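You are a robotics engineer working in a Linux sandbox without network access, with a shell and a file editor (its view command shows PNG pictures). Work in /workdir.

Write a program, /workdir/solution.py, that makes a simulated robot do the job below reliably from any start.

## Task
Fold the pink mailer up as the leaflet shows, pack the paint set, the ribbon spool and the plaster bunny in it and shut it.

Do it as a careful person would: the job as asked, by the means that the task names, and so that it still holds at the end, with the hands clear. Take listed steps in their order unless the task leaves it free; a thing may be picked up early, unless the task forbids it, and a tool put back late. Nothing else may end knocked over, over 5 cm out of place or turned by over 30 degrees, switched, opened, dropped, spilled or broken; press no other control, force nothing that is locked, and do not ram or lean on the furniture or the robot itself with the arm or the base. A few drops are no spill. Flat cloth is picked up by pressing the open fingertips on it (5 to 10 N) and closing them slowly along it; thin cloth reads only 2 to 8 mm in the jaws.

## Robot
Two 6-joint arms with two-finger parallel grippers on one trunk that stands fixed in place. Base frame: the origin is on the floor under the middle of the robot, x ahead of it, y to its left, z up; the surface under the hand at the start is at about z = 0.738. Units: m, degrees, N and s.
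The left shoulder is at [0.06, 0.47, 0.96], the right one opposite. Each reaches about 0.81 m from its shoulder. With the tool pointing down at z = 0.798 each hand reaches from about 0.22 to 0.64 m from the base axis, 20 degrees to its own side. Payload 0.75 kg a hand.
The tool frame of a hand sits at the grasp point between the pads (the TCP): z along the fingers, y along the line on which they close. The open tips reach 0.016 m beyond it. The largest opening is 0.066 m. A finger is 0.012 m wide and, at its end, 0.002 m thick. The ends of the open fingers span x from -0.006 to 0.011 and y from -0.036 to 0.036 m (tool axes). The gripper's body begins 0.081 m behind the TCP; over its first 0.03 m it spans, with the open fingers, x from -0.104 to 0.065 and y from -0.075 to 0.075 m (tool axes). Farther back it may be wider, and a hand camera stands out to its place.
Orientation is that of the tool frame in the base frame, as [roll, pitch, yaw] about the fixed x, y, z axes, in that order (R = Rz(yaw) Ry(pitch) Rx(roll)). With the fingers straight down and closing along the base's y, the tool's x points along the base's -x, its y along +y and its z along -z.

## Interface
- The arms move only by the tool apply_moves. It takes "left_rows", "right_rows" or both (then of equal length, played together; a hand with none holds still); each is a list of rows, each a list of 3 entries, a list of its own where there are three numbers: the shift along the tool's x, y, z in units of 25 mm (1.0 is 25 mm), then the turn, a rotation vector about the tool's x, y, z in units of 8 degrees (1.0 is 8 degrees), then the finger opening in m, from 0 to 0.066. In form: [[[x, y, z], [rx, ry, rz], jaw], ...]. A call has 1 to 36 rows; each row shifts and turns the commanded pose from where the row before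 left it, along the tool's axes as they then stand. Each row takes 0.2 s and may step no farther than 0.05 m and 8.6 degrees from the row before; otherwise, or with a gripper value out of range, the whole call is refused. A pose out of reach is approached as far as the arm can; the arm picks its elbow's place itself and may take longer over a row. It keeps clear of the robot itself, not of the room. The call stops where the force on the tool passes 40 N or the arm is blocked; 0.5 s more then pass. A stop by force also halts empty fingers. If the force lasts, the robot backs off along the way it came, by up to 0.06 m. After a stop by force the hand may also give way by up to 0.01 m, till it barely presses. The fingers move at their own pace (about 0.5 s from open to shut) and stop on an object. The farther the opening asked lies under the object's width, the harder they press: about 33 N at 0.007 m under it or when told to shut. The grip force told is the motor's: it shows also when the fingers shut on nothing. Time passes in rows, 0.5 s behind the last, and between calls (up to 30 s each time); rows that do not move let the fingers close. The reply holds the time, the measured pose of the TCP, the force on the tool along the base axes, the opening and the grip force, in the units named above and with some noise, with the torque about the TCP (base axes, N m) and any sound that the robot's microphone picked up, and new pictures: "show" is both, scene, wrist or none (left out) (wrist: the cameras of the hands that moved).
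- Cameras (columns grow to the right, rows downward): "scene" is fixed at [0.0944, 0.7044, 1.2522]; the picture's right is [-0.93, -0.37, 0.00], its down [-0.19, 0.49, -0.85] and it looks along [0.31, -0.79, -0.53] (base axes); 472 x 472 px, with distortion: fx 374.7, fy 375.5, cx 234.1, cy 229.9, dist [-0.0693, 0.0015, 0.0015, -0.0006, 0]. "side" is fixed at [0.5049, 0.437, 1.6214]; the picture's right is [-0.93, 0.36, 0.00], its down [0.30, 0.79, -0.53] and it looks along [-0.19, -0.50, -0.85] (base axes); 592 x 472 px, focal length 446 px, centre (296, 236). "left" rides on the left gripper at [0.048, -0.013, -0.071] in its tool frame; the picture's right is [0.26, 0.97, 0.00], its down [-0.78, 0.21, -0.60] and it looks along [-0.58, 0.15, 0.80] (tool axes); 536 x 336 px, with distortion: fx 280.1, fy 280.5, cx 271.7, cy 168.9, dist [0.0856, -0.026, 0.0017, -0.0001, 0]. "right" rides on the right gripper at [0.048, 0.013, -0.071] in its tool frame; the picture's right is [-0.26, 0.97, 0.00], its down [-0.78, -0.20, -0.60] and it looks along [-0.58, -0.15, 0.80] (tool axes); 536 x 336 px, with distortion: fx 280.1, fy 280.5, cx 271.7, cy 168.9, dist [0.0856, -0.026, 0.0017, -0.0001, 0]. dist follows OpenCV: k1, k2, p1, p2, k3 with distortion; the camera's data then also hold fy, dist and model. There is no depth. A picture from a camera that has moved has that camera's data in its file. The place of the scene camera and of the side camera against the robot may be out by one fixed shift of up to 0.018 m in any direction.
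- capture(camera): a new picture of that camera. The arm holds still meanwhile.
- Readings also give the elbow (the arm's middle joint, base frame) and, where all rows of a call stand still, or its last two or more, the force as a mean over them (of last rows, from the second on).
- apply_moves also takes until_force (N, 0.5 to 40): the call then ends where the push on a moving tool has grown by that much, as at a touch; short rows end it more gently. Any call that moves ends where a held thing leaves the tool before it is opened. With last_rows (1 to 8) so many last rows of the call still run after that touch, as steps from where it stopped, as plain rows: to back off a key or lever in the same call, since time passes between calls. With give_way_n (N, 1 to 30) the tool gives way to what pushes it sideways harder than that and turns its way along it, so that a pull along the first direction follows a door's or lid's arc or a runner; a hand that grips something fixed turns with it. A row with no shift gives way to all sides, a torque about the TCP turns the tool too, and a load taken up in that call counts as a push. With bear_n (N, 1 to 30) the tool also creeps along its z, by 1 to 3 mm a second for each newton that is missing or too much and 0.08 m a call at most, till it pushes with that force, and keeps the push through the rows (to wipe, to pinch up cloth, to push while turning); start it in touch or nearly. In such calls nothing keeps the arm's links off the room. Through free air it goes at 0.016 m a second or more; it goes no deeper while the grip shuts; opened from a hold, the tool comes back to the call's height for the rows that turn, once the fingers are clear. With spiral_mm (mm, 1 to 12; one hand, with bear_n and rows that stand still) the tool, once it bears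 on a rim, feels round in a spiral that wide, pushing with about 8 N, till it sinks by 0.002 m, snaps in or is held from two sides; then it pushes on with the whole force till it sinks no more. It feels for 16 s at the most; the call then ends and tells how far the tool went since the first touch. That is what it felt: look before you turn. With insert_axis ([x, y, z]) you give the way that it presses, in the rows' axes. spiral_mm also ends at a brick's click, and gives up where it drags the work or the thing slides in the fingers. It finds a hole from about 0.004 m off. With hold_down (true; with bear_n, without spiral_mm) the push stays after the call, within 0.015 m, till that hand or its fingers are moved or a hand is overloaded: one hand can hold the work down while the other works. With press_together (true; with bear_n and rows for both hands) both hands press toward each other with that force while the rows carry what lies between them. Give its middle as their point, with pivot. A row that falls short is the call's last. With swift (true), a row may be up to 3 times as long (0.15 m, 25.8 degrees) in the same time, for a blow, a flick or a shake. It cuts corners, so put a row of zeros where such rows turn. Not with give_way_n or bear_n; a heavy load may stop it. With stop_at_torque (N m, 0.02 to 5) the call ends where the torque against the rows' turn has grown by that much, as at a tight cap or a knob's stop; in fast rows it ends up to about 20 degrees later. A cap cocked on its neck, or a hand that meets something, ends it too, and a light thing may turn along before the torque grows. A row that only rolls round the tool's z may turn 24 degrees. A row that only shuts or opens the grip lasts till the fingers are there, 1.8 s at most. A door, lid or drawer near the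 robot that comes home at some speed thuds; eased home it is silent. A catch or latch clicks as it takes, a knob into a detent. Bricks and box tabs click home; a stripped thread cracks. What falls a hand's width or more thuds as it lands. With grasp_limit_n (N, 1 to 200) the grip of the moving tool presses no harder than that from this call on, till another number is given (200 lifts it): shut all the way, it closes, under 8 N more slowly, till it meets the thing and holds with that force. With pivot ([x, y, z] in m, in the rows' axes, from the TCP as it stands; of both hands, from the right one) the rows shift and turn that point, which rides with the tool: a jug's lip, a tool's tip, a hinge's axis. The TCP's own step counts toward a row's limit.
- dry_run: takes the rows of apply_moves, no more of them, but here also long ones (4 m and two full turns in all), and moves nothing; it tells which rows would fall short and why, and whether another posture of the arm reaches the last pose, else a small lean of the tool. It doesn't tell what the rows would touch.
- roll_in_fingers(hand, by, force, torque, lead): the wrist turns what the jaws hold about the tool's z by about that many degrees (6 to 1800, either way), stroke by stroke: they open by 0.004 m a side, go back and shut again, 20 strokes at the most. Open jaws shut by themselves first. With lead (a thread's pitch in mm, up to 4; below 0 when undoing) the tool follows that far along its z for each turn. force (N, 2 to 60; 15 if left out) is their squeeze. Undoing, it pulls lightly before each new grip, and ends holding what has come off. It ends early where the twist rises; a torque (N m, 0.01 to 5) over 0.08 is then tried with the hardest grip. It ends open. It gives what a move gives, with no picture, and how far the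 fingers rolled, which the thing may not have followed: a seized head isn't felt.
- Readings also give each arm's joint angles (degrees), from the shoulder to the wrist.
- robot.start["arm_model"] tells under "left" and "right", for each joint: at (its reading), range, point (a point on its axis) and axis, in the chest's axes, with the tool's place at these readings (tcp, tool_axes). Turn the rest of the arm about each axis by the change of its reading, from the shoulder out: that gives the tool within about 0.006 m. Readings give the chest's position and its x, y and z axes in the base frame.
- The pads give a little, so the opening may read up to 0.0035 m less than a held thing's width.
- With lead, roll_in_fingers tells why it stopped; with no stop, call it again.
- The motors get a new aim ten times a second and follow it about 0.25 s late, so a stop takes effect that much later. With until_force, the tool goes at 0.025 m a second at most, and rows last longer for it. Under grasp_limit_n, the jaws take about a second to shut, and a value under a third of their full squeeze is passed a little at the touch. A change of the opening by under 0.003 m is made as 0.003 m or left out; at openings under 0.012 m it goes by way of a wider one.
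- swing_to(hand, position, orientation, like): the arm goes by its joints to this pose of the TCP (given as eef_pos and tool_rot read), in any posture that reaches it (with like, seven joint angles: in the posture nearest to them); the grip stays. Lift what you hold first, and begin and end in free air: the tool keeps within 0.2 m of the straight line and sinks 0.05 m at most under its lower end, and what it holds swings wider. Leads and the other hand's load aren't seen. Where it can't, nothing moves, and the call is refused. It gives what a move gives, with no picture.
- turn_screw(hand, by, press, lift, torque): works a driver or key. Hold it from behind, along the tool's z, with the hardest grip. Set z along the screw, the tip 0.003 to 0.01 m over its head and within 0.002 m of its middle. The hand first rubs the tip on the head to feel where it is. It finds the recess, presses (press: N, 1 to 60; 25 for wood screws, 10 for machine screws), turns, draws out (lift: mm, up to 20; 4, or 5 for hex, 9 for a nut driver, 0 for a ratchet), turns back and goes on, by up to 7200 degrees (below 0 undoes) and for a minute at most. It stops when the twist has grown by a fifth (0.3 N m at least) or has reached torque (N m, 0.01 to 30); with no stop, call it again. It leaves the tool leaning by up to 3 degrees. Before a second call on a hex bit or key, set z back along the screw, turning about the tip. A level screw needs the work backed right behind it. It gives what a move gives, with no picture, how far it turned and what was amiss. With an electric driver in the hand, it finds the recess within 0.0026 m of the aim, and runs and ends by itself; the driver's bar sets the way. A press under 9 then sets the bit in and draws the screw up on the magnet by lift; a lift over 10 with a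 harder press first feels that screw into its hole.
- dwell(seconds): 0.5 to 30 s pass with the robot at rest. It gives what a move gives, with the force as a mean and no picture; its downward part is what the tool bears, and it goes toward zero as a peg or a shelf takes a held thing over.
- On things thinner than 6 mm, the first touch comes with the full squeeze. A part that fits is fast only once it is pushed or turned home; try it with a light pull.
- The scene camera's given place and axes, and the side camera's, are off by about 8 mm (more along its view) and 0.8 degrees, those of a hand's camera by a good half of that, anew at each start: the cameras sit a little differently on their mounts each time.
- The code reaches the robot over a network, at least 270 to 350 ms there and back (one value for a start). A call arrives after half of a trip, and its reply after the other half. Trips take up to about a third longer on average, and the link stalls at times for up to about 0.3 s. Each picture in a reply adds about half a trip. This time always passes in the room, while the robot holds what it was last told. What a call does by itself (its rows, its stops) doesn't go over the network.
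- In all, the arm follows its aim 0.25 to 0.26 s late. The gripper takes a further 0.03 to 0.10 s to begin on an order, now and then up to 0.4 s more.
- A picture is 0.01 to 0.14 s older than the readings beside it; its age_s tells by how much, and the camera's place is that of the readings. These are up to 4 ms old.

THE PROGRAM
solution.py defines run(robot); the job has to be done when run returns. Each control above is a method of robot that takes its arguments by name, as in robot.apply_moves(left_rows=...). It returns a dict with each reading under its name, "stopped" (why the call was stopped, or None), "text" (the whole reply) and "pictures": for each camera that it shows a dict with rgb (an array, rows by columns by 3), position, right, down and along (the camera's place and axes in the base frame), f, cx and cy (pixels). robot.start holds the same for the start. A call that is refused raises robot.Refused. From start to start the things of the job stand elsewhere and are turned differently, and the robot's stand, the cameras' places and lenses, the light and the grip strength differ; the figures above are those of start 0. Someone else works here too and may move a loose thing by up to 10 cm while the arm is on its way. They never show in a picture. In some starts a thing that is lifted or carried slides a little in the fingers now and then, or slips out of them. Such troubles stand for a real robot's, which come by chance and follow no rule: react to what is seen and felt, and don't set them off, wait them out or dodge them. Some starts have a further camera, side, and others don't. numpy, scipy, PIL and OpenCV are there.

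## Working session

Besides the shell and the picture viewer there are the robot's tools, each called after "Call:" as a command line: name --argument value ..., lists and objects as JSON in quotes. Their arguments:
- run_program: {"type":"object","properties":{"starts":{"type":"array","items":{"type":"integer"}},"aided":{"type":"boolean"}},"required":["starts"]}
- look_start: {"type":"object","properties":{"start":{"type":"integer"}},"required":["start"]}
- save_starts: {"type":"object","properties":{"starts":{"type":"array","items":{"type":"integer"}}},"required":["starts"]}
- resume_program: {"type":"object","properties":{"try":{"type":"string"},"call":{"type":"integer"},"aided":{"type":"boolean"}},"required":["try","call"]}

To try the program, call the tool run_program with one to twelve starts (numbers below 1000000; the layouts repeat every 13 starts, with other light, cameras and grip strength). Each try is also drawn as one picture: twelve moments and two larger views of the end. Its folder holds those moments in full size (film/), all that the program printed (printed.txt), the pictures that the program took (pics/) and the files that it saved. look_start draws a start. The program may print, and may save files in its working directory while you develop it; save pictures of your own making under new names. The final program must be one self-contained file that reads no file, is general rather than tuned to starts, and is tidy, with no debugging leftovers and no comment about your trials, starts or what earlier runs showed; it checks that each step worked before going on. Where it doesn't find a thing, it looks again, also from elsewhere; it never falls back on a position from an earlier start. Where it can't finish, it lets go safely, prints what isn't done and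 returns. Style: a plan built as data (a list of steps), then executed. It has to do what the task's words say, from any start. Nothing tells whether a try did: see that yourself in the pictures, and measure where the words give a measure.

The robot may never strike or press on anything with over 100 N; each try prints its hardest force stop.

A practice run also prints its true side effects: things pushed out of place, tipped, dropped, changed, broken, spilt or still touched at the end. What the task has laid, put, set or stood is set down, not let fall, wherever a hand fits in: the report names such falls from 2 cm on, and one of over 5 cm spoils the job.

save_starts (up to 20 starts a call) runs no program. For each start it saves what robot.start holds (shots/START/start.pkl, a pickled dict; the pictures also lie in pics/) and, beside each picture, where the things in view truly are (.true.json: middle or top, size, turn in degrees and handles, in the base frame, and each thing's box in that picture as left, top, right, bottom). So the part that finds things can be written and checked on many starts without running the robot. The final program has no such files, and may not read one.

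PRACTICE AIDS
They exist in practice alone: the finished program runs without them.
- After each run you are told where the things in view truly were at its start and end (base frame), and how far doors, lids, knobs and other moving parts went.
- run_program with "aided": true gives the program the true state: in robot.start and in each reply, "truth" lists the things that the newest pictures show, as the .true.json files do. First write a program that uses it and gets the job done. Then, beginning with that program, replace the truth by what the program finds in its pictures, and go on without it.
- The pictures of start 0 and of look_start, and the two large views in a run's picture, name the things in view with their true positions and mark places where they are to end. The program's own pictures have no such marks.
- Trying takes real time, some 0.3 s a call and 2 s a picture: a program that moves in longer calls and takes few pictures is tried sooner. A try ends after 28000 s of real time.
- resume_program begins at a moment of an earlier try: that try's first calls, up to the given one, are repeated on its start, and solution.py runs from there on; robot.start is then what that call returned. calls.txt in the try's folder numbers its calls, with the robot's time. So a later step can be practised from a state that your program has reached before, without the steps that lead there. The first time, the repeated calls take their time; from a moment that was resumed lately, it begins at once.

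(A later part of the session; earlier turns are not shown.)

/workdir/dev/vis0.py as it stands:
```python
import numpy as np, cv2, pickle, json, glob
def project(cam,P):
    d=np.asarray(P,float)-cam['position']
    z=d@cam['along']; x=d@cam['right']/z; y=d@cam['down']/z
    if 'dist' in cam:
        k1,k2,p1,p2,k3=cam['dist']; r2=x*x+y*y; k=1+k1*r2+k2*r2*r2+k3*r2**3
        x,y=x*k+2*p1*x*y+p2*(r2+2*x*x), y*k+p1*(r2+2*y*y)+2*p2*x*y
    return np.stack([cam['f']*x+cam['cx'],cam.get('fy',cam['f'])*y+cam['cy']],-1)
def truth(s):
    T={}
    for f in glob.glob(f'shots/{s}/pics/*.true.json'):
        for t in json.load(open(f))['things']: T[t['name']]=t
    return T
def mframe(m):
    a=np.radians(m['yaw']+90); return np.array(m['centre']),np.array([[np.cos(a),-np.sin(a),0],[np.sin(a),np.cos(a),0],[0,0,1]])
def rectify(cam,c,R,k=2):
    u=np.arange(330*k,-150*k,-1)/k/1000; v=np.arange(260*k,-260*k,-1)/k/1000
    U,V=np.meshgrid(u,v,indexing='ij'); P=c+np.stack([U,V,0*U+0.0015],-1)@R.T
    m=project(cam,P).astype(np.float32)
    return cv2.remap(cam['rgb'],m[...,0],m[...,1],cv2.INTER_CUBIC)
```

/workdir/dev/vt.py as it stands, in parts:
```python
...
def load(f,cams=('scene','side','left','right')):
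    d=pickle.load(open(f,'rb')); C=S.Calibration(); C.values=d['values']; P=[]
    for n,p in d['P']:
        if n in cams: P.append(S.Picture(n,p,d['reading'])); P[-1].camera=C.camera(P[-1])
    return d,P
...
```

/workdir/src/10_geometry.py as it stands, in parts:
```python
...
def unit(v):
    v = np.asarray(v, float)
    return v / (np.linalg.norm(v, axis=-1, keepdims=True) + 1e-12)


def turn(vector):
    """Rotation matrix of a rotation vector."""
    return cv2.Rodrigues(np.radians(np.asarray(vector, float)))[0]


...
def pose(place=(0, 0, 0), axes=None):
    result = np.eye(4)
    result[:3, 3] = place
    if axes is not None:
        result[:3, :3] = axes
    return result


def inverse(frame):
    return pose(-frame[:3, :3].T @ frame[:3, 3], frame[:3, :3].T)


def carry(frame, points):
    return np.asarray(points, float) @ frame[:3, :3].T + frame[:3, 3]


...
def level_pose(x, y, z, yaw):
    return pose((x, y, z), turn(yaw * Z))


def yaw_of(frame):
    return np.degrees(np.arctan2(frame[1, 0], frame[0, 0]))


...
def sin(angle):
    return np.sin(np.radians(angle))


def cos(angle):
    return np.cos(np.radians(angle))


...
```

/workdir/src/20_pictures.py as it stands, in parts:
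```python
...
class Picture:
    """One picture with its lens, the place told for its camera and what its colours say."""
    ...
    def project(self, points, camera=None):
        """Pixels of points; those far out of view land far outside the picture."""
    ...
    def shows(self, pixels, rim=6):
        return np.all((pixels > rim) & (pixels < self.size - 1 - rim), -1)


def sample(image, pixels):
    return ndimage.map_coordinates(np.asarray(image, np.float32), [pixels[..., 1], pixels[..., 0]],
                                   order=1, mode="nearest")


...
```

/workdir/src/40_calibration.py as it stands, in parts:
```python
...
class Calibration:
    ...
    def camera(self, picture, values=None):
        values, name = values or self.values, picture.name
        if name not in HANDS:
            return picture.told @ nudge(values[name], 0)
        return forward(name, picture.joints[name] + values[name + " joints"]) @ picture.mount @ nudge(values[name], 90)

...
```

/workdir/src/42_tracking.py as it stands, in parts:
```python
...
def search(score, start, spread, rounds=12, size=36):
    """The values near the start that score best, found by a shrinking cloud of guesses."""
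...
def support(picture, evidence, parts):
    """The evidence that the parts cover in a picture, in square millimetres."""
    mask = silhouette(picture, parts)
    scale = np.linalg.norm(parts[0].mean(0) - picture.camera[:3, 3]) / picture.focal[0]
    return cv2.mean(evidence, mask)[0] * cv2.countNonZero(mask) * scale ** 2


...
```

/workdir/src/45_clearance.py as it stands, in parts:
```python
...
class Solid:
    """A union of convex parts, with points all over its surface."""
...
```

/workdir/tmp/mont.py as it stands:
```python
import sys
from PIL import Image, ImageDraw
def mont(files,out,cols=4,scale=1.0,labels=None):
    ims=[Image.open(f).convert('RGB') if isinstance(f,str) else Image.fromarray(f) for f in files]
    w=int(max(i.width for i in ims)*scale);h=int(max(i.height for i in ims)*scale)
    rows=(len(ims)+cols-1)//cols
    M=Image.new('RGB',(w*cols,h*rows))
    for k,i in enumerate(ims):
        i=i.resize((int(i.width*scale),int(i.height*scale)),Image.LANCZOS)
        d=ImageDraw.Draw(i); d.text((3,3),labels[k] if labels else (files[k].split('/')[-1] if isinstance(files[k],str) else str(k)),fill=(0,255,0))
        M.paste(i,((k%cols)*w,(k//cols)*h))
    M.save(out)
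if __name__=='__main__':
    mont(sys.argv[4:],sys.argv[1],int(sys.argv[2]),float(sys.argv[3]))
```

View /workdir/tmp/a.png

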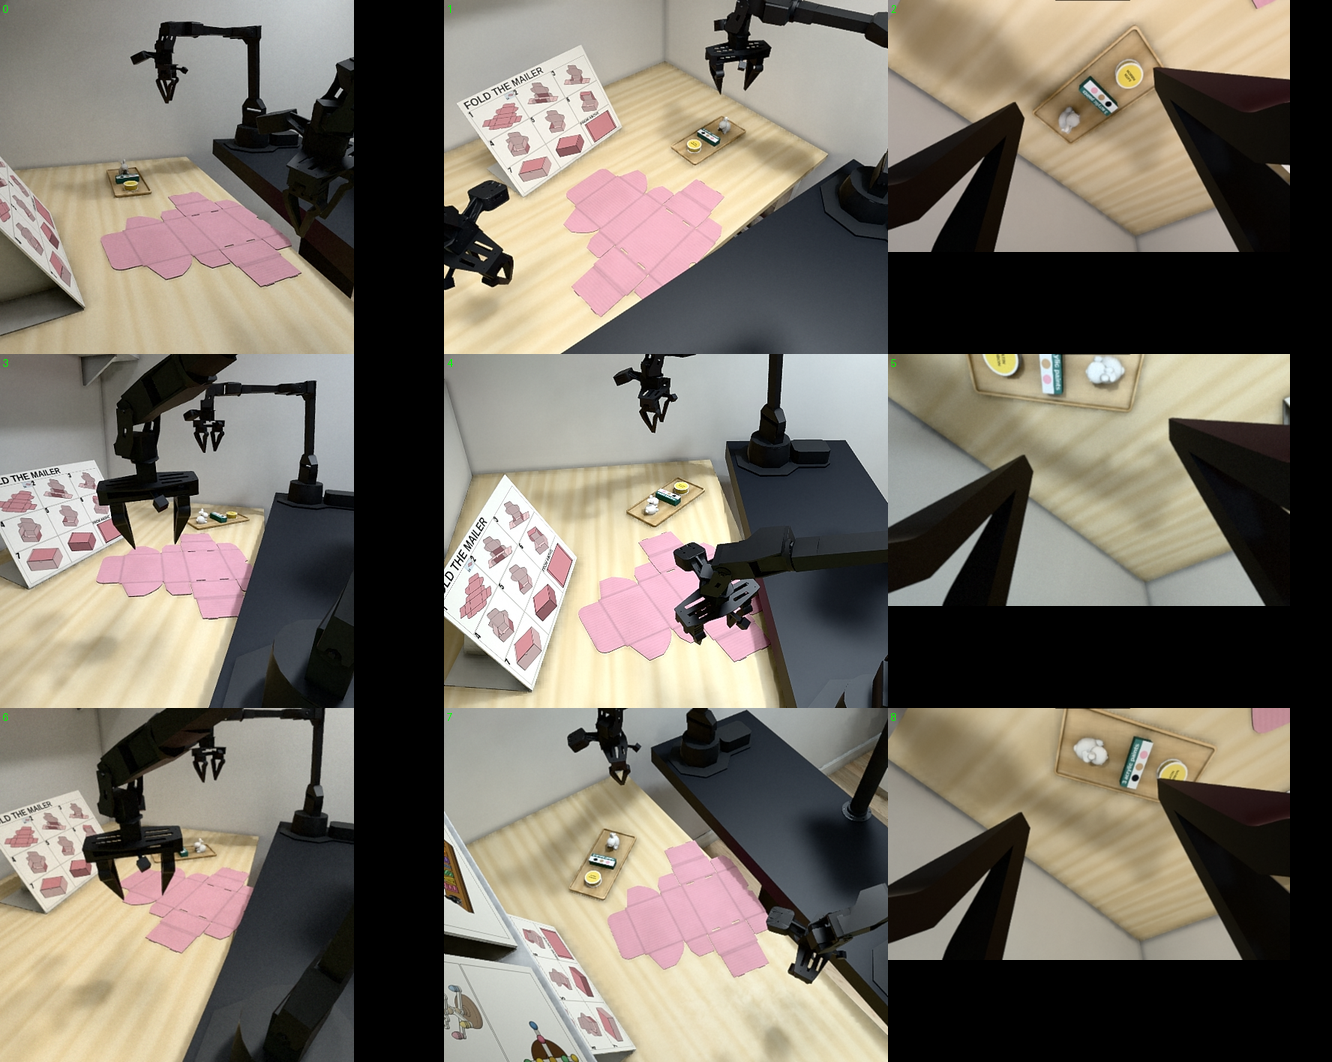

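```bash
cd /workdir && cat > tmp/a.py <<'EOF'
import sys,glob; sys.path[:0]=['/workdir','/workdir/dev','/workdir/tmp']
import numpy as np, solution as S, cv2
from vt import load
from mont import mont
def tints(p,table):
    L=np.log(p.smooth+8); ch=np.stack([L[...,1]-L[...,0],L[...,2]-L[...,1]],-1)
    g=np.stack([*np.meshgrid(np.arange(220,680,10.),np.arange(-560,300,10.)),],-1).reshape(-1,2); px=p.project(np.c_[g,np.full(len(g),table)]); px=px[p.shows(px)].astype(int)
    px=px[~(p.dark|p.pink)[px[:,1],px[:,0]]]
    return ch-np.median(ch[px[:,1],px[:,0]],0)
if __name__=='__main__':
  ims=[]
  for st in (9,2,7):
    F=sorted(glob.glob(f'runs/060_start{st}/shot_i*'),key=lambda f:int(f.split('_i')[-1][:-4]))
    for f in (F[8],F[-3],F[-1]):
        d,P=load(f); p=P[0]; c=tints(p,d['B'][2,3])
        w=c.sum(2); m=np.stack([np.clip((w-0.1)/0.15,0,1)*~p.dark,np.clip((c[...,0]-0.25)/0.15,0,1),np.clip((-c[...,1]+2*c[...,0]-0.1)/0.2,0,1)],-1)
        ims+=[p.rgb[:260,90:450],(255*m).astype(np.uint8)[:260,90:450]]
  mont(ims,'tmp/a.png',6,0.65)
EOF
python3 tmp/a.py
```

```text
(no output)
```

View /workdir/tmp/a.png

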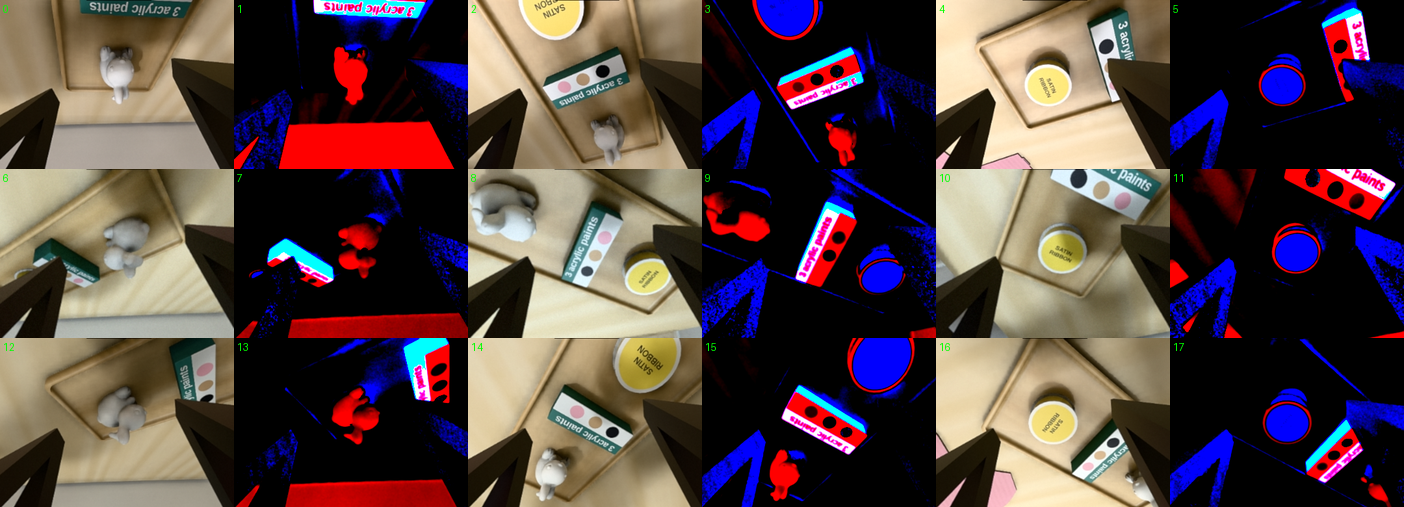

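```bash
cd /workdir && cat > tmp/b.py <<'EOF'
import sys,glob; sys.path[:0]=['/workdir','/workdir/dev','/workdir/tmp']
import numpy as np, solution as S, cv2
from vt import load
from mont import mont
from a import tints
G=np.stack(np.meshgrid(np.arange(-36,36,1.),np.arange(-28,28,1.),np.arange(0,66,1.),indexing='ij'),-1); V=[]
for st in (9,2,7):
    for f in glob.glob(f'runs/060_start{st}/shot_i*'):
        d,P=load(f); p=P[0]; t=d['T']['plaster bunny']; c=1000*np.array(t['centre']); F=d['OFF']@S.level_pose(c[0],c[1],c[2]-29.5,t['yaw'])
        if np.linalg.norm(p.project(F[:3,3])-p.centre)>110: continue
        w=tints(p,d['B'][2,3]).sum(2); V.append(S.sample(w>0.13,p.project(S.carry(F,G))))
V=np.mean(V,0); print(len(V))
ims=[(255*np.clip((V.max(a).T[::-1]-0.6)/0.4,0,1)).astype(np.uint8) for a in (2,1,0)]
ims=[cv2.cvtColor(cv2.resize(i,None,fx=6,fy=6,interpolation=0),8) for i in ims]
for i,(x0,y0) in zip(ims,((36,27),(36,65),(28,65))):
    i[(y0*6+3)%60::60,:,0]=200; i[:,(x0*6+3)%60::60,0]=200; i[y0*6+3,:,1]=255; i[:,x0*6+3,1]=255
mont(ims,'tmp/a.png',3,1)
EOF
python3 tmp/b.py
```

```text
72
```

View /workdir/tmp/a.png

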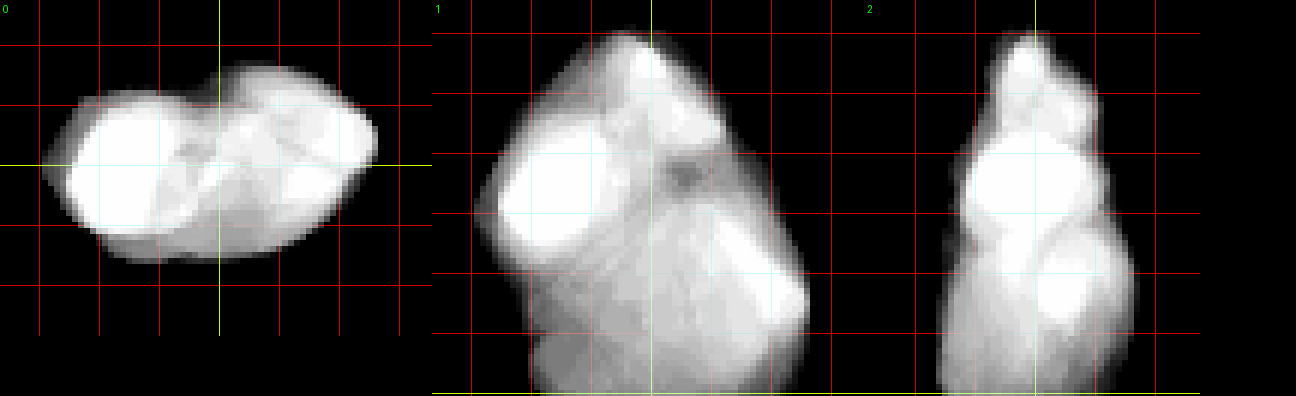

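```bash
cd /workdir && cat > tmp/b.py <<'EOF'
import sys,glob,pickle; sys.path[:0]=['/workdir','/workdir/dev','/workdir/tmp']
import numpy as np, solution as S, cv2
from vis0 import truth
from mont import mont
ims=[]
for s in range(13):
    st=pickle.load(open(f'shots/{s}/start.pkl','rb')); T=truth(s)
    if 'side' not in st['pictures'] and s+13<20: st=pickle.load(open(f'shots/{s+13}/start.pkl','rb'))
    n='side' if 'side' in st['pictures'] else 'scene'
    p=S.Picture(n,st['pictures'][n],st); z=1000*T['pink mailer']['foot_top_z'][0]
    X,Y=np.meshgrid(np.arange(1000,150,-3.),np.arange(450,-650,-3.),indexing='ij'); m=p.project(np.stack([X,Y,0*X+z],-1)).astype(np.float32)
    im=cv2.remap(p.rgb,m[...,0],m[...,1],1); im[[100,133]]=im[[100,133]]//2; im[:,[150,250]]//=2
    ims.append(im)
print([k for k in T if 'mailer' not in k])
mont(ims,'tmp/a.png',4,0.95)
EOF
python3 tmp/b.py
```

```text
['paint set', 'ribbon spool', 'plaster bunny', 'packing tray']
```

View /workdir/tmp/a.png

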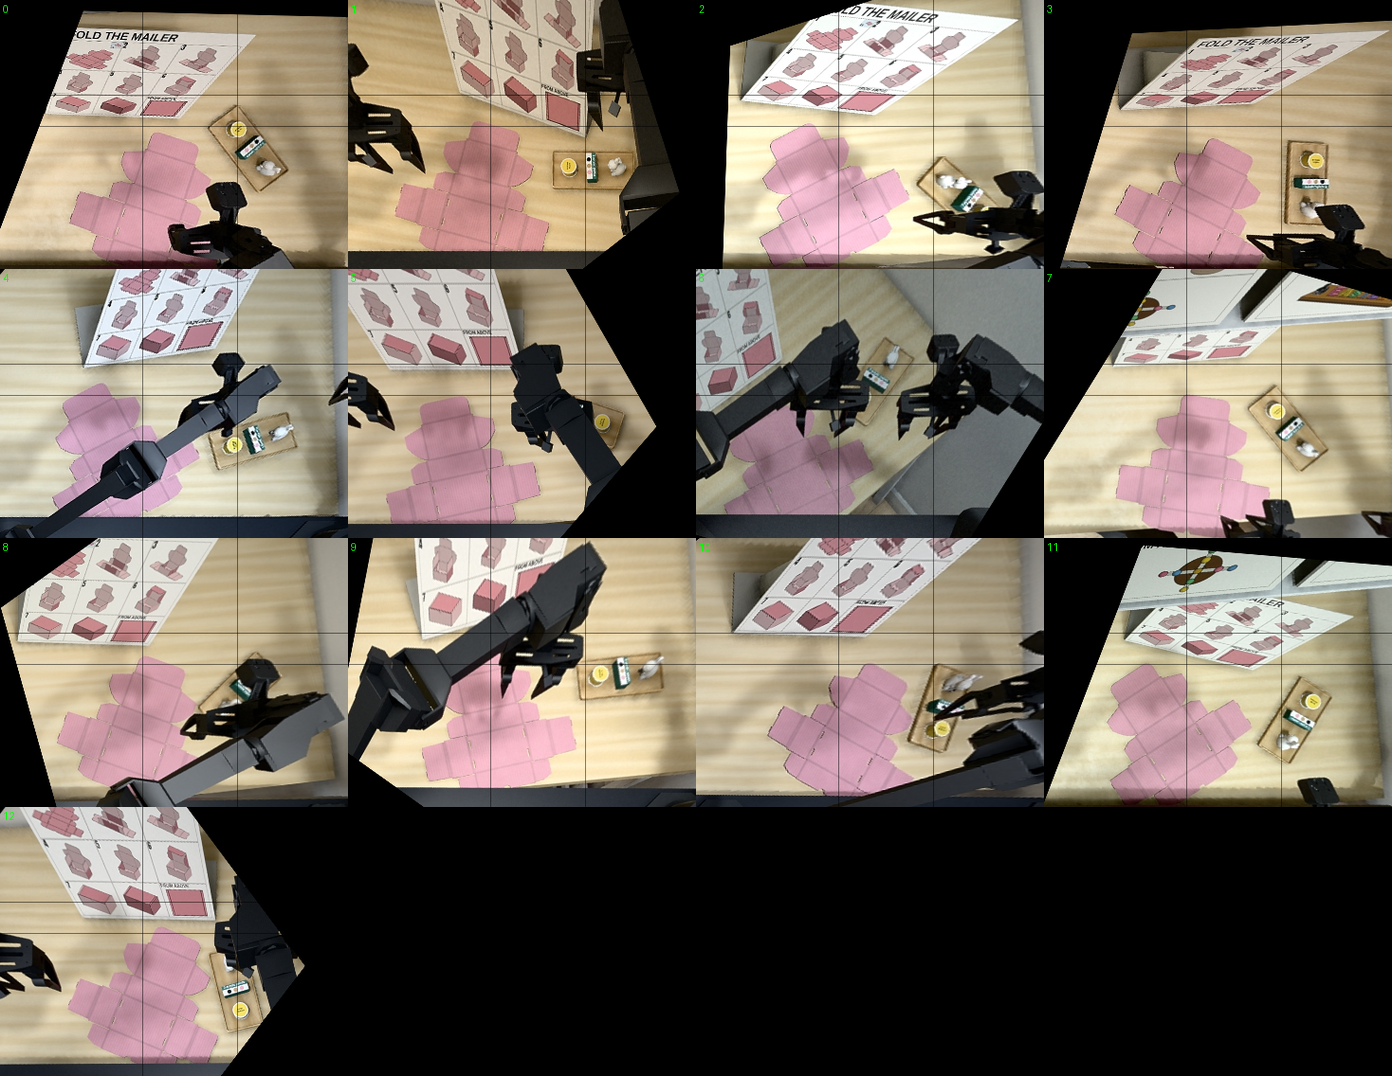

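```bash
cd /workdir
cat > src/43_things.py <<'EOF'


# ---------------------------------------------------------------- finding the things to be packed

TRAY_FLOOR = 5.0
CELL = 4.0
WORK_AREA = np.stack(np.meshgrid(np.arange(190, 800, CELL), np.arange(-600, 300, CELL), indexing="ij"), -1)


def ball(middle, radii):
    return middle + radii * unit([way for way in product(range(-2, 3), repeat=3) if np.abs(way).max() == 2])


def drum(radius, low, high):
    return np.array([(radius * cos(angle), radius * sin(angle), z) for angle in range(0, 360, 15) for z in (low, high)])


@dataclass(eq=False)
class Thing:
    """A thing's convex parts about its centre of mass, its tints (the telling one first),
    the ways in which it can lie (the usual one first) and its place (u, v) in the mailer."""
    name: str
    parts: list
    tints: tuple
    rolls: tuple
    berth: tuple

    def __post_init__(self):
        self.points = Solid(self.parts).points

    def lying(self, x, y, base, yaw, roll):
        axes = turn(yaw * Z) @ turn(roll * X)
        return pose((x, y, base - (self.points @ axes[2]).min()), axes)


THINGS = (
    Thing("paint set", [np.array(list(product((-40, 40), (-15, 15), (-11, 11))), float)], ("teal", "white"), (0, 90), (5, -40)),
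    Thing("ribbon spool", [drum(24, -10, 10)], ("yellow", "white"), (0, 90), (0, 48)),
    Thing("plaster bunny", [ball((5, 1, -7), (20, 17, 16)), ball((-14, 0, 10), (14, 13, 13)), ball((3, 2, 26), (9, 7, 10))],
          ("white",), (0, 90, -90), (18, 2)))


def tints(picture, table):
    """How white, teal and yellow each pixel is against the colour of the table, from 0 to 1."""
    steps = np.diff(np.log(picture.smooth + 8), axis=2)
    pixels = picture.project(np.insert(WORK_AREA, 2, table, axis=2))
    columns, rows = pixels[picture.shows(pixels)].astype(int).T
    bare = steps[rows, columns][~(picture.dark | picture.pink)[rows, columns]]
    warmer = bare[bare.sum(1) <= np.percentile(bare.sum(1), 75)] if len(bare) else steps.reshape(-1, 2)
    green, blue = np.moveaxis(steps - np.median(warmer, 0), 2, 0)
    teal = np.clip((green - 0.27) / 0.12, 0, 1) * np.clip((steps[..., 0] - 0.15) / 0.1, 0, 1)
    plain = (1 - teal) * ~(picture.dark | picture.pink)
    return {"teal": teal, "white": plain * np.clip((green + blue - 0.12) / 0.12, 0, 1),
            "yellow": plain * np.clip(np.minimum(2 * green - 0.12, -0.12) - blue, 0, 0.12) / 0.12}


class Sighting:
    """What some pictures say about the things."""

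    def __init__(self, pictures, table):
        self.pictures, self.table = pictures, table
        self.tints = [tints(picture, table) for picture in pictures]

    def likely_places(self, thing, count=3):
        """Where spots of the thing's telling tint stand out from their surroundings in most pictures."""
        height = self.table + TRAY_FLOOR + min(25, np.ptp(thing.points[:, 2]))
        votes, voters = 0, 1.0
        for picture, tint in zip(self.pictures, self.tints):
            pixels = picture.project(np.insert(WORK_AREA, 2, height, axis=2))
            own = tint[thing.tints[0]]
            foreign = sum(value for name, value in tint.items() if name not in thing.tints)
            own, foreign, clear = (picture.shows(pixels) * sample(image, pixels)
                                   for image in (own, foreign, np.maximum(~picture.hidden, tint["teal"])))
            votes += (ndimage.gaussian_filter(own, 11 / CELL) - 1.5 * ndimage.gaussian_filter(own, 40 / CELL)
                      - ndimage.gaussian_filter(foreign, 16 / CELL))
            voters += ndimage.gaussian_filter(clear, 11 / CELL)
        score = votes / voters
        peaks = (score == ndimage.maximum_filter(score, int(80 / CELL))) & (score > 0.04)
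        return WORK_AREA[peaks][np.argsort(-score[peaks])][:count]

    def fit(self, thing, place, reach):
        """The thing's pose about that place, and how well the pictures bear it out, 1 at best."""
        def parts(where, growth=1.0):
            return [carry(where, growth * part) for part in thing.parts]

        def backing(where, evidences, growth=1.0):
            return sum(support(*pair, parts(where, growth)) for pair in zip(self.pictures, evidences))

        def best(roll, yaw):
            def score(values):
                return backing(thing.lying(*values, roll), evidences) - 2 * (values[2] - base) ** 2

            values = search(score, (*place, base, yaw), (reach, reach, 2, 50), 12, 30)
            return score(values) * (0.93 if roll else 1), thing.lying(*values, roll)

        base = self.table + TRAY_FLOOR
        shown = [np.maximum(~picture.dark, tint["teal"]).astype(np.float32) for picture, tint in zip(self.pictures, self.tints)]
        evidences = [(clear * (2 * np.max([tint[name] for name in thing.tints], 0) - 0.7) / 1.3).astype(np.float32)
                     for clear, tint in zip(shown, self.tints)]
        where = max((best(roll, yaw) for roll in thing.rolls for yaw in (0, 120, 240)), key=lambda find: find[0])[1]
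        area = backing(where, shown) + 200
        halo = [np.maximum(evidence, 0) for evidence in evidences]
        return where, (backing(where, evidences) - backing(where, halo, 1.4) + backing(where, halo)) / area
EOF
git mv src/45_clearance.py src/41_clearance.py 2>/dev/null || mv src/45_clearance.py src/41_clearance.py
./mk
cat > dev/vi.py <<'EOF'
"""item finder against truth"""
import sys,glob,time; sys.path[:0]=['/workdir','/workdir/dev','/workdir/tmp']
import numpy as np, solution as S, cv2
from vt import load
np.set_printoptions(precision=1,suppress=True)
def true(d,n):
    t=d['T'][n]; return d['OFF']@S.level_pose(*1000*np.array(t['centre']),t['yaw'])
for st in (9,2,7):
    d,P=load(f'runs/060_start{st}/shot_high.pkl'); z=d['B'][2,3]
    for cams in (('scene',),('scene','side','right')):
        s=S.Sighting([p for p in P if p.name in cams],z)
        print(st,len(cams),[np.linalg.norm(s.likely_places(t)-true(d,t.name)[:2,3],axis=1).round() for t in S.THINGS])
    F=sorted(glob.glob(f'runs/060_start{st}/shot_i*'),key=lambda f:int(f.split('_i')[-1][:-4]))
    for t,fs in zip(S.THINGS+S.THINGS[2:]*3,(F[-4:-3],F[-1:],F[:1],F[2:3],F[4:5],F[1:4:2])):
        P=[load(f)[1][0] for f in fs]; T=true(d,t.name); t0=time.time(); W,q=S.Sighting(P,z).fit(t,T[:2,3]+(9,-7),12)
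        print('  ',t.name[:7],W[:3,3]-T[:3,3],round(S.yaw_of(S.inverse(T)@W)),W[2,2].round(),f'q{q:.2f} {time.time()-t0:.1f}s')
EOF
python3 dev/vi.py
```

```text
calls 0 ok
9 1 [array([49.]), array([40.]), array([ 86., 454., 680.])]
9 3 [array([34.]), array([1.]), array([  2.,  91., 690.])]
   paint s [-0.8  2.8 -3.8] -179 1.0 q0.78 0.4s
   ribbon  [-1.5  2.7 -4.6] -175 1.0 q0.68 0.4s
   plaster [ 0.1  2.6 -9.8] 0 1.0 q0.69 0.7s
   plaster [ -1.7   3.3 -11.5] -7 1.0 q0.58 0.7s
   plaster [ -2.1   0.8 -11.1] -5 1.0 q0.56 0.7s
   plaster [-0.3  1.3 -8. ] -1 1.0 q0.52 1.3s
2 1 [array([ 59., 468.]), array([39.]), array([331., 387., 267.])]
2 3 [array([ 45., 468.]), array([5.]), array([284.,  13., 255.])]
   paint s [ 3.7 -1.  -1.9] 180 1.0 q0.75 0.4s
   ribbon  [ 3.6 -2.6 -2.8] -160 1.0 q0.74 0.4s
   plaster [ 4.   0.7 -8.6] 3 1.0 q0.69 0.8s
   plaster [ 0.1  5.4 -8.7] 16 1.0 q0.31 0.7s
   plaster [  2.    0.4 -11. ] 6 1.0 q0.74 0.7s
   plaster [ 3.   2.1 -9.7] 2 1.0 q0.41 1.4s
7 1 [array([59.]), array([], dtype=float64), array([434.,  85.,  15.])]
7 3 [array([59., 24.]), array([3.]), array([  3., 592.,  87.])]
   paint s [-1.4  0.3 -3.5] 1 1.0 q0.75 0.4s
   ribbon  [-2.   1.8 -4.8] 113 1.0 q0.67 0.4s
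   plaster [ 0.9  0.1 -9.3] -1 1.0 q0.74 0.7s
   plaster [ -1.4   3.4 -10.8] -1 1.0 q0.47 0.7s
   plaster [ 1.9  3.5 -8.3] 13 1.0 q0.68 0.7s
   plaster [-0.2  0.9 -8.9] -4 1.0 q0.58 1.3s
```

```bash
cd /workdir && cat > tmp/b.py <<'EOF'
import sys,glob; sys.path[:0]=['/workdir','/workdir/dev','/workdir/tmp']
import numpy as np, solution as S, cv2
from vt import load
from mont import mont
ims=[]
for st in (9,2,7):
    d,P=load(f'runs/060_start{st}/shot_high.pkl'); z=d['B'][2,3]
    for p in P:
        if p.name=='left': continue
        t=S.tints(p,z); q=tuple(p.project(1000*np.array(d['T']['paint set']['centre'])).tolist()); r=200 if p.name=='right' else 100
        for im in (p.rgb,(255*np.stack([t['white'],t['teal'],t['yellow']],-1)).astype(np.uint8)): ims.append(cv2.resize(cv2.getRectSubPix(im,(r,r),q),(200,200),interpolation=0))
mont(ims,'tmp/a.png',6,1)
EOF
python3 tmp/b.py
```

```text
(no output)
```

View /workdir/tmp/a.png

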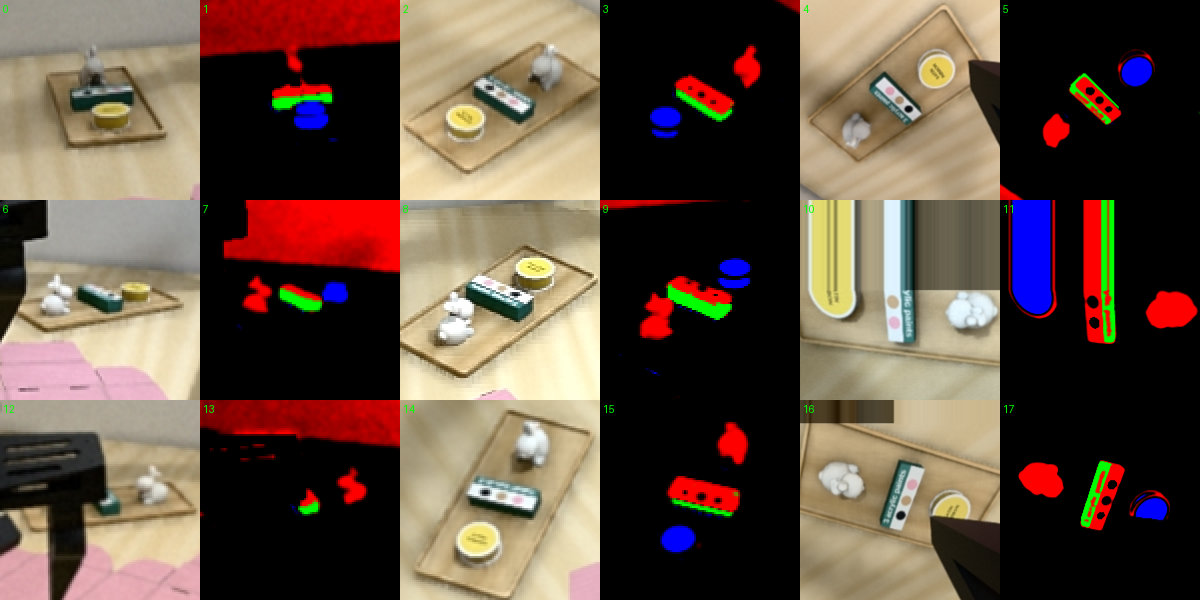

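```bash
cd /workdir && python3 - <<'EOF'
s=open('src/43_things.py').read()
i=s.index('    def likely_places')
s=s[:i]+'''    def likely_places(self, thing, count=3):
        """Where spots of the thing's tints stand out from their surroundings; steep views count most."""
        grid = np.insert(WORK_AREA, 2, self.table + TRAY_FLOOR + 0.6 * np.ptp(thing.points[:, 2]), axis=2)
        votes, voters = 0, 0.2
        for picture, tint in zip(self.pictures, self.tints):
            pixels, weight = picture.project(grid), unit(picture.camera[:3, 3] - grid)[..., 2] ** 3

            def blurred(image, width):
                return ndimage.gaussian_filter(picture.shows(pixels) * sample(image, pixels), width / CELL)

            own = sum(tint[name] for name in thing.tints)
            spot = (blurred(own, 11) - 2 * blurred(own, 40)) * np.minimum(1, 8 * blurred(tint[thing.tints[0]], 14))
            votes += weight * np.maximum(spot - 3 * blurred(sum(tint.values()) - own, 14), -0.1)
            voters += weight * blurred(np.maximum(~picture.hidden, tint["teal"]), 11)
        score = votes / voters
        peaks = (score == ndimage.maximum_filter(score, int(80 / CELL))) & (score > 0.03)
        return WORK_AREA[peaks][np.argsort(-score[peaks])][:count]

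    def fit(self, thing, place, reach):
        """The thing's pose about that place, and how well the pictures bear it out, 1 at best."""
        def backing(where, images, growth=1.0):
            parts = [carry(where, growth * part) for part in thing.parts]
            return sum(support(*pair, parts) for pair in zip(self.pictures, images))

        def best(roll, yaw):
            def lying(values):
                return thing.lying(*values[:2], self.table + TRAY_FLOOR, values[2], roll)

            where = lying(search(lambda values: backing(lying(values), evidences), (*place, yaw), (reach, reach, 50), 12, 30))
            return backing(where, evidences) * (0.93 if roll else 1), where

        shown = [np.maximum(~picture.dark, tint["teal"]).astype(np.float32) for picture, tint in zip(self.pictures, self.tints)]
        owns = [sum(tint[name] for name in thing.tints).astype(np.float32) for tint in self.tints]
        evidences = [1.5 * own - 0.5 * clear for own, clear in zip(owns, shown)]
        where = max((best(roll, yaw) for roll in thing.rolls for yaw in (0, 120, 240)), key=lambda find: find[0])[1]
        spill = backing(where, owns, 1.4) - backing(where, owns)
        return where, (backing(where, evidences) - spill) / (backing(where, shown) + 200)
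'''
open('src/43_things.py','w').write(s)
EOF
./mk; python3 dev/vi.py
cat > tmp/b.py <<'EOF'
import sys,glob,pickle; sys.path[:0]=['/workdir','/workdir/dev','/workdir/tmp']
import numpy as np, solution as S, cv2
from vis0 import truth
for s in range(20):
    st=pickle.load(open(f'shots/{s}/start.pkl','rb')); T=truth(s); z=1000*T['pink mailer']['foot_top_z'][0]
    g=S.Sighting([S.Picture(n,p,st) for n,p in st['pictures'].items()],z)
    print(s,*[np.linalg.norm(g.likely_places(t)-1000*np.array(T[t.name]['centre'][:2]),axis=1).round().astype(int) for t in S.THINGS],end=' | ')
EOF
python3 tmp/b.py
```

```text
calls 0 ok
9 1 [array([26.]), array([24.]), array([691., 468., 777.])]
9 3 [array([26., 27.]), array([5.]), array([ 11., 429., 270.])]
   paint s [-0.1  1.9 -0.5] 0 1.0 q0.79 0.4s
   ribbon  [ 1.   1.8 -0.5] -47 1.0 q0.66 0.4s
   plaster [-1.   1.9 -7.5] 1 1.0 q0.67 0.7s
   plaster [-1.   1.3 -7.5] -3 1.0 q0.55 0.7s
   plaster [-1.   1.7 -7.5] -6 1.0 q0.54 0.8s
   plaster [-0.1  0.8 -7.5] 2 1.0 q0.53 1.4s
2 1 [array([], dtype=float64), array([34.]), array([ 66., 380., 446.])]
2 3 [array([26.]), array([12.]), array([  5., 333., 462.])]
   paint s [ 4.5 -1.1 -0.5] 0 1.0 q0.79 0.5s
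   ribbon  [ 4.  -1.5 -0.5] -115 1.0 q0.73 0.5s
   plaster [ 3.2  0.6 -6.5] 0 1.0 q0.68 0.7s
   plaster [ 0.6  4.4 -6.5] 17 1.0 q0.31 0.7s
   plaster [ 3.5  1.8 -6.5] 4 1.0 q0.71 0.7s
   plaster [ 2.9  1.3 -6.5] 1 1.0 q0.39 1.7s
7 1 [array([29.]), array([], dtype=float64), array([438.,  61., 547.])]
7 3 [array([23.]), array([4.]), array([592.,   8., 679.])]
   paint s [ 0.1  0.2 -0.5] 1 1.0 q0.78 0.4s
   ribbon  [ 0.6  0.8 -0.5] -105 1.0 q0.65 0.4s
   plaster [-0.3 -0.6 -7.5] 0 1.0 q0.73 0.8s
   plaster [-1.1  1.8 -7.5] 1 1.0 q0.46 0.8s
   plaster [ 2.   3.1 -7.5] 15 1.0 q0.67 0.8s
   plaster [ 0.   0.5 -7.5] -2 1.0 q0.58 2.5s
0 [27] [11] [284 317  13] | 1 [40 33] [23 25] [ 30 155 148] | 2 [15] [13] [ 11 325 282] | 3 [32] [13] [  9 643 440] | 4 [ 23 282 360] [9] [  5 626 294] | 5 [ 24 135  82] [2] [405  13 273] | 6 [34] [21 39] [360 599 277] | 7 [21] [19 29] [  9 362 327] | 8 [42 41] [21] [ 25 333 306] | 9 [29] [16] [428   9 642] | 10 [ 35 211] [22] [ 21 220 590] | 11 [33 30] [1] [ 26 580 330] | 12 [ 20 111 187] [7] [ 10 142 446] | 13 [22] [15] [ 12 333 449] | 14 [ 29  34 272] [6] [ 12 326 228] | 15 [11] [ 13 691] [336   4 314] | 16 [21 30] [18] [ 11 380 334] | 17 [23 26] [3] [  6 184 229] | 18 [ 17 180 595] [11] [378  24  45] | 19 [13] [9] [439 235 371] | 
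```

```bash
cd /workdir && for r in 055 056 057 058; do echo "## $r"; sed -n '/^STATE=/,$p' runs/${r}_start9/solution.py; done; ./outs 054 170 | grep -v "locate off" | head -60
```

```text
## 055
STATE='052_start9/state_walls.pkl'
def body(job):
    job.folds.update(job.spy.folds())
    hold_front_wall(job.right); job.right.slide_to((370,30,0)); job.locate(); job.rig.press_on('right',8)
    fold_flap(job); job.save('flap'); job.locate(); job.folds.update({} if FAKE else job.spy.folds())
    fold_wing(job,'left'); job.save('lwing')
## 056
STATE='055_start9/state_flap.pkl'
def body(job):
    job.folds.update(job.spy.folds()); job.locate()
    job.right.let_go()
    fold_wing(job,'left'); job.save('lwing')
    job.right.let_up(); job.right.park()
    fold_wing(job,'right'); job.save('rwing')
## 057
STATE='055_start9/state_flap.pkl'
def body(job):
    job.folds.update(job.spy.folds()); job.locate()
    job.right.let_go()
    fold_wing(job,'left'); job.save('lwing')
    job.right.let_up(); job.right.park()
    fold_wing(job,'right'); job.save('rwing')
## 058
STATE='057_start9/state_rwing.pkl'
def body(job):
    job.folds.update(job.spy.folds()); job.locate()
    job.right.park(); job.left.let_up(); job.left.park()
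    hold_front_wall(job.right); job.right.slide_to((340,60,10)); job.right.let_go(); job.right.park(); job.locate(); job.save('placed')
    raise_lid(job); job.locate(); job.folds.update({} if FAKE else job.spy.folds()); job.save('lid')
    shut_lid(job); job.save('entry')
## 054_start0
cal [0.1 0.2 0.3 0.3 0.4 0.3 0.2 0.3 0.3 0.2 0.4 0.4 0.3 0.3 0.2 0.3] ['scene', 'side']
== state cal at call 35
== state back at call 105
==   @394,40,-9 BW77 LBE-10 LLW1 L-50 RBE-25 RFE1 RLW1
== state front at call 160
==   @394,40,-9 BW78 FW88 LBE-10 LFE-11 LLW1 L-51 RBE-24 RFE-16 RLW1
== state ears at call 230
==   @361,44,2 BW80 FW88 LBE87 LFE88 LLW1 LOW1 L-55 RBE85 RFE86 RLW1
== state rright at call 251
==   @383,40,0 t2 BW75 FW88 LBE87 LFE88 LLW1 LOW2 L-56 RBE84 RFE86 RIW38 RLW1 ROW32 RWT6
== state right at call 287
==   @411,56,-18 BW80 FW87 LBE87 LFE88 LLW1 L-57 RBE85 RFE86 RIW74 RLW1 ROW52 RWT32
   ! 307 stopped in row 7 (left hand): the held thing left the tool; the commanded pose is now the measured one
== state rleft at call 313
==   @397,-37,-2 BW74 FW86 LBE87 LFE88 LIW35 LLW1 LWT4 L-57 RBE85 RFE86 RIW74 RLW1 ROW46 RWT32
== state left at call 351
==   @398,-31,3 BW72 FW88 LBE87 LFE88 LIW34 LLW1 LWT4 L-57 RBE85 RFE86 RIW74 RLW1 ROW46 RWT32
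== state walls at call 356
==   @398,-31,3 BW72 FW88 LBE87 LFE88 LIW34 LLW1 LWT4 L-57 RBE85 RFE86 RIW74 RLW1 ROW46 RWT32
## 054_start11
cal [0.2 0.1 0.4 0.3 0.3 0.4 0.2 0.3 0.2 0.3 0.3 0.4 0.4 0.3 0.2 0.3] ['scene', 'side']
== state cal at call 35
== state back at call 105
==   @401,42,-9 BW77 LBE-14 L-52 RBE-27 RLW1
== state front at call 159
==   @401,43,-10 BW78 FW87 LBE-14 LFE-11 L-53 RBE-26 RFE-13 RLW1
== state ears at call 229
==   @369,43,2 BW81 FW88 LBE87 LFE87 L-56 RBE84 RFE86 RLW1
== state rright at call 248
==   @391,38,0 t2 BW76 FW88 LBE87 LFE87 LOW2 L-57 RBE84 RFE86 RIW33 RLW1 ROW32 RWT12
   ! 276 heard: click, click
== state right at call 283
==   @386,32,2 BW88 FW88 LBE87 LFE87 LOW1 L-57 RBE90 RFE90 RIW86 RLW1 ROW90 RWT93
== state rleft at call 310
==   @392,-33,0 t1 BW88 FW88 LBE87 LFE87 LIW37 LOW34 LWT8 L-57 RBE90 RFE90 RIW86 RLW1 ROW90 RWT93
   ! 330 heard: click, click
== state left at call 338
==   @378,-18,-9 BW89 FW89 LBE90 LFE90 LIW96 LOW90 LWT84 L-58 RBE90 RFE90 RIW86 RLW1 ROW90 RWT93
== state walls at call 343
==   @378,-18,-9 BW89 FW89 LBE90 LFE90 LIW96 LOW90 LWT84 L-58 RBE90 RFE90 RIW86 RLW1 ROW90 RWT93
## 054_start3
cal [0.1 0.1 0.2 0.2 0.3 0.3 0.4 0.2 0.3 0.3 0.4 0.4 0.3 0.3 0.5 0.4] ['scene', 'side']
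== state cal at call 35
FAIL Trouble('the right hand finds no clear way') | raise_back_wall:right.hold_down((88, 70), (-80, 40, 100)) > hold_down:self.travel(shifted(tip, 18 * Z), jaw) > travel:
## 054_start6
cal [0.1 0.2 0.4 0.4 0.4 0.3 0.3 0.3 0.3 0.3 0.3 0.2 0.3 0.3 0.3 0.3] ['scene', 'side']
== state cal at call 35
== state back at call 108
==   @386,39,-8 BW72 LBE-8 LLW1 L-50 RBE-20 RLW1
FAIL Trouble('an arm cannot follow its path') | raise_front_wall:left.follow(ear_grasp("front", 0, 90)) > follow:_follow(s,*a,**k); import sys > follow:self.rig.move(path
```

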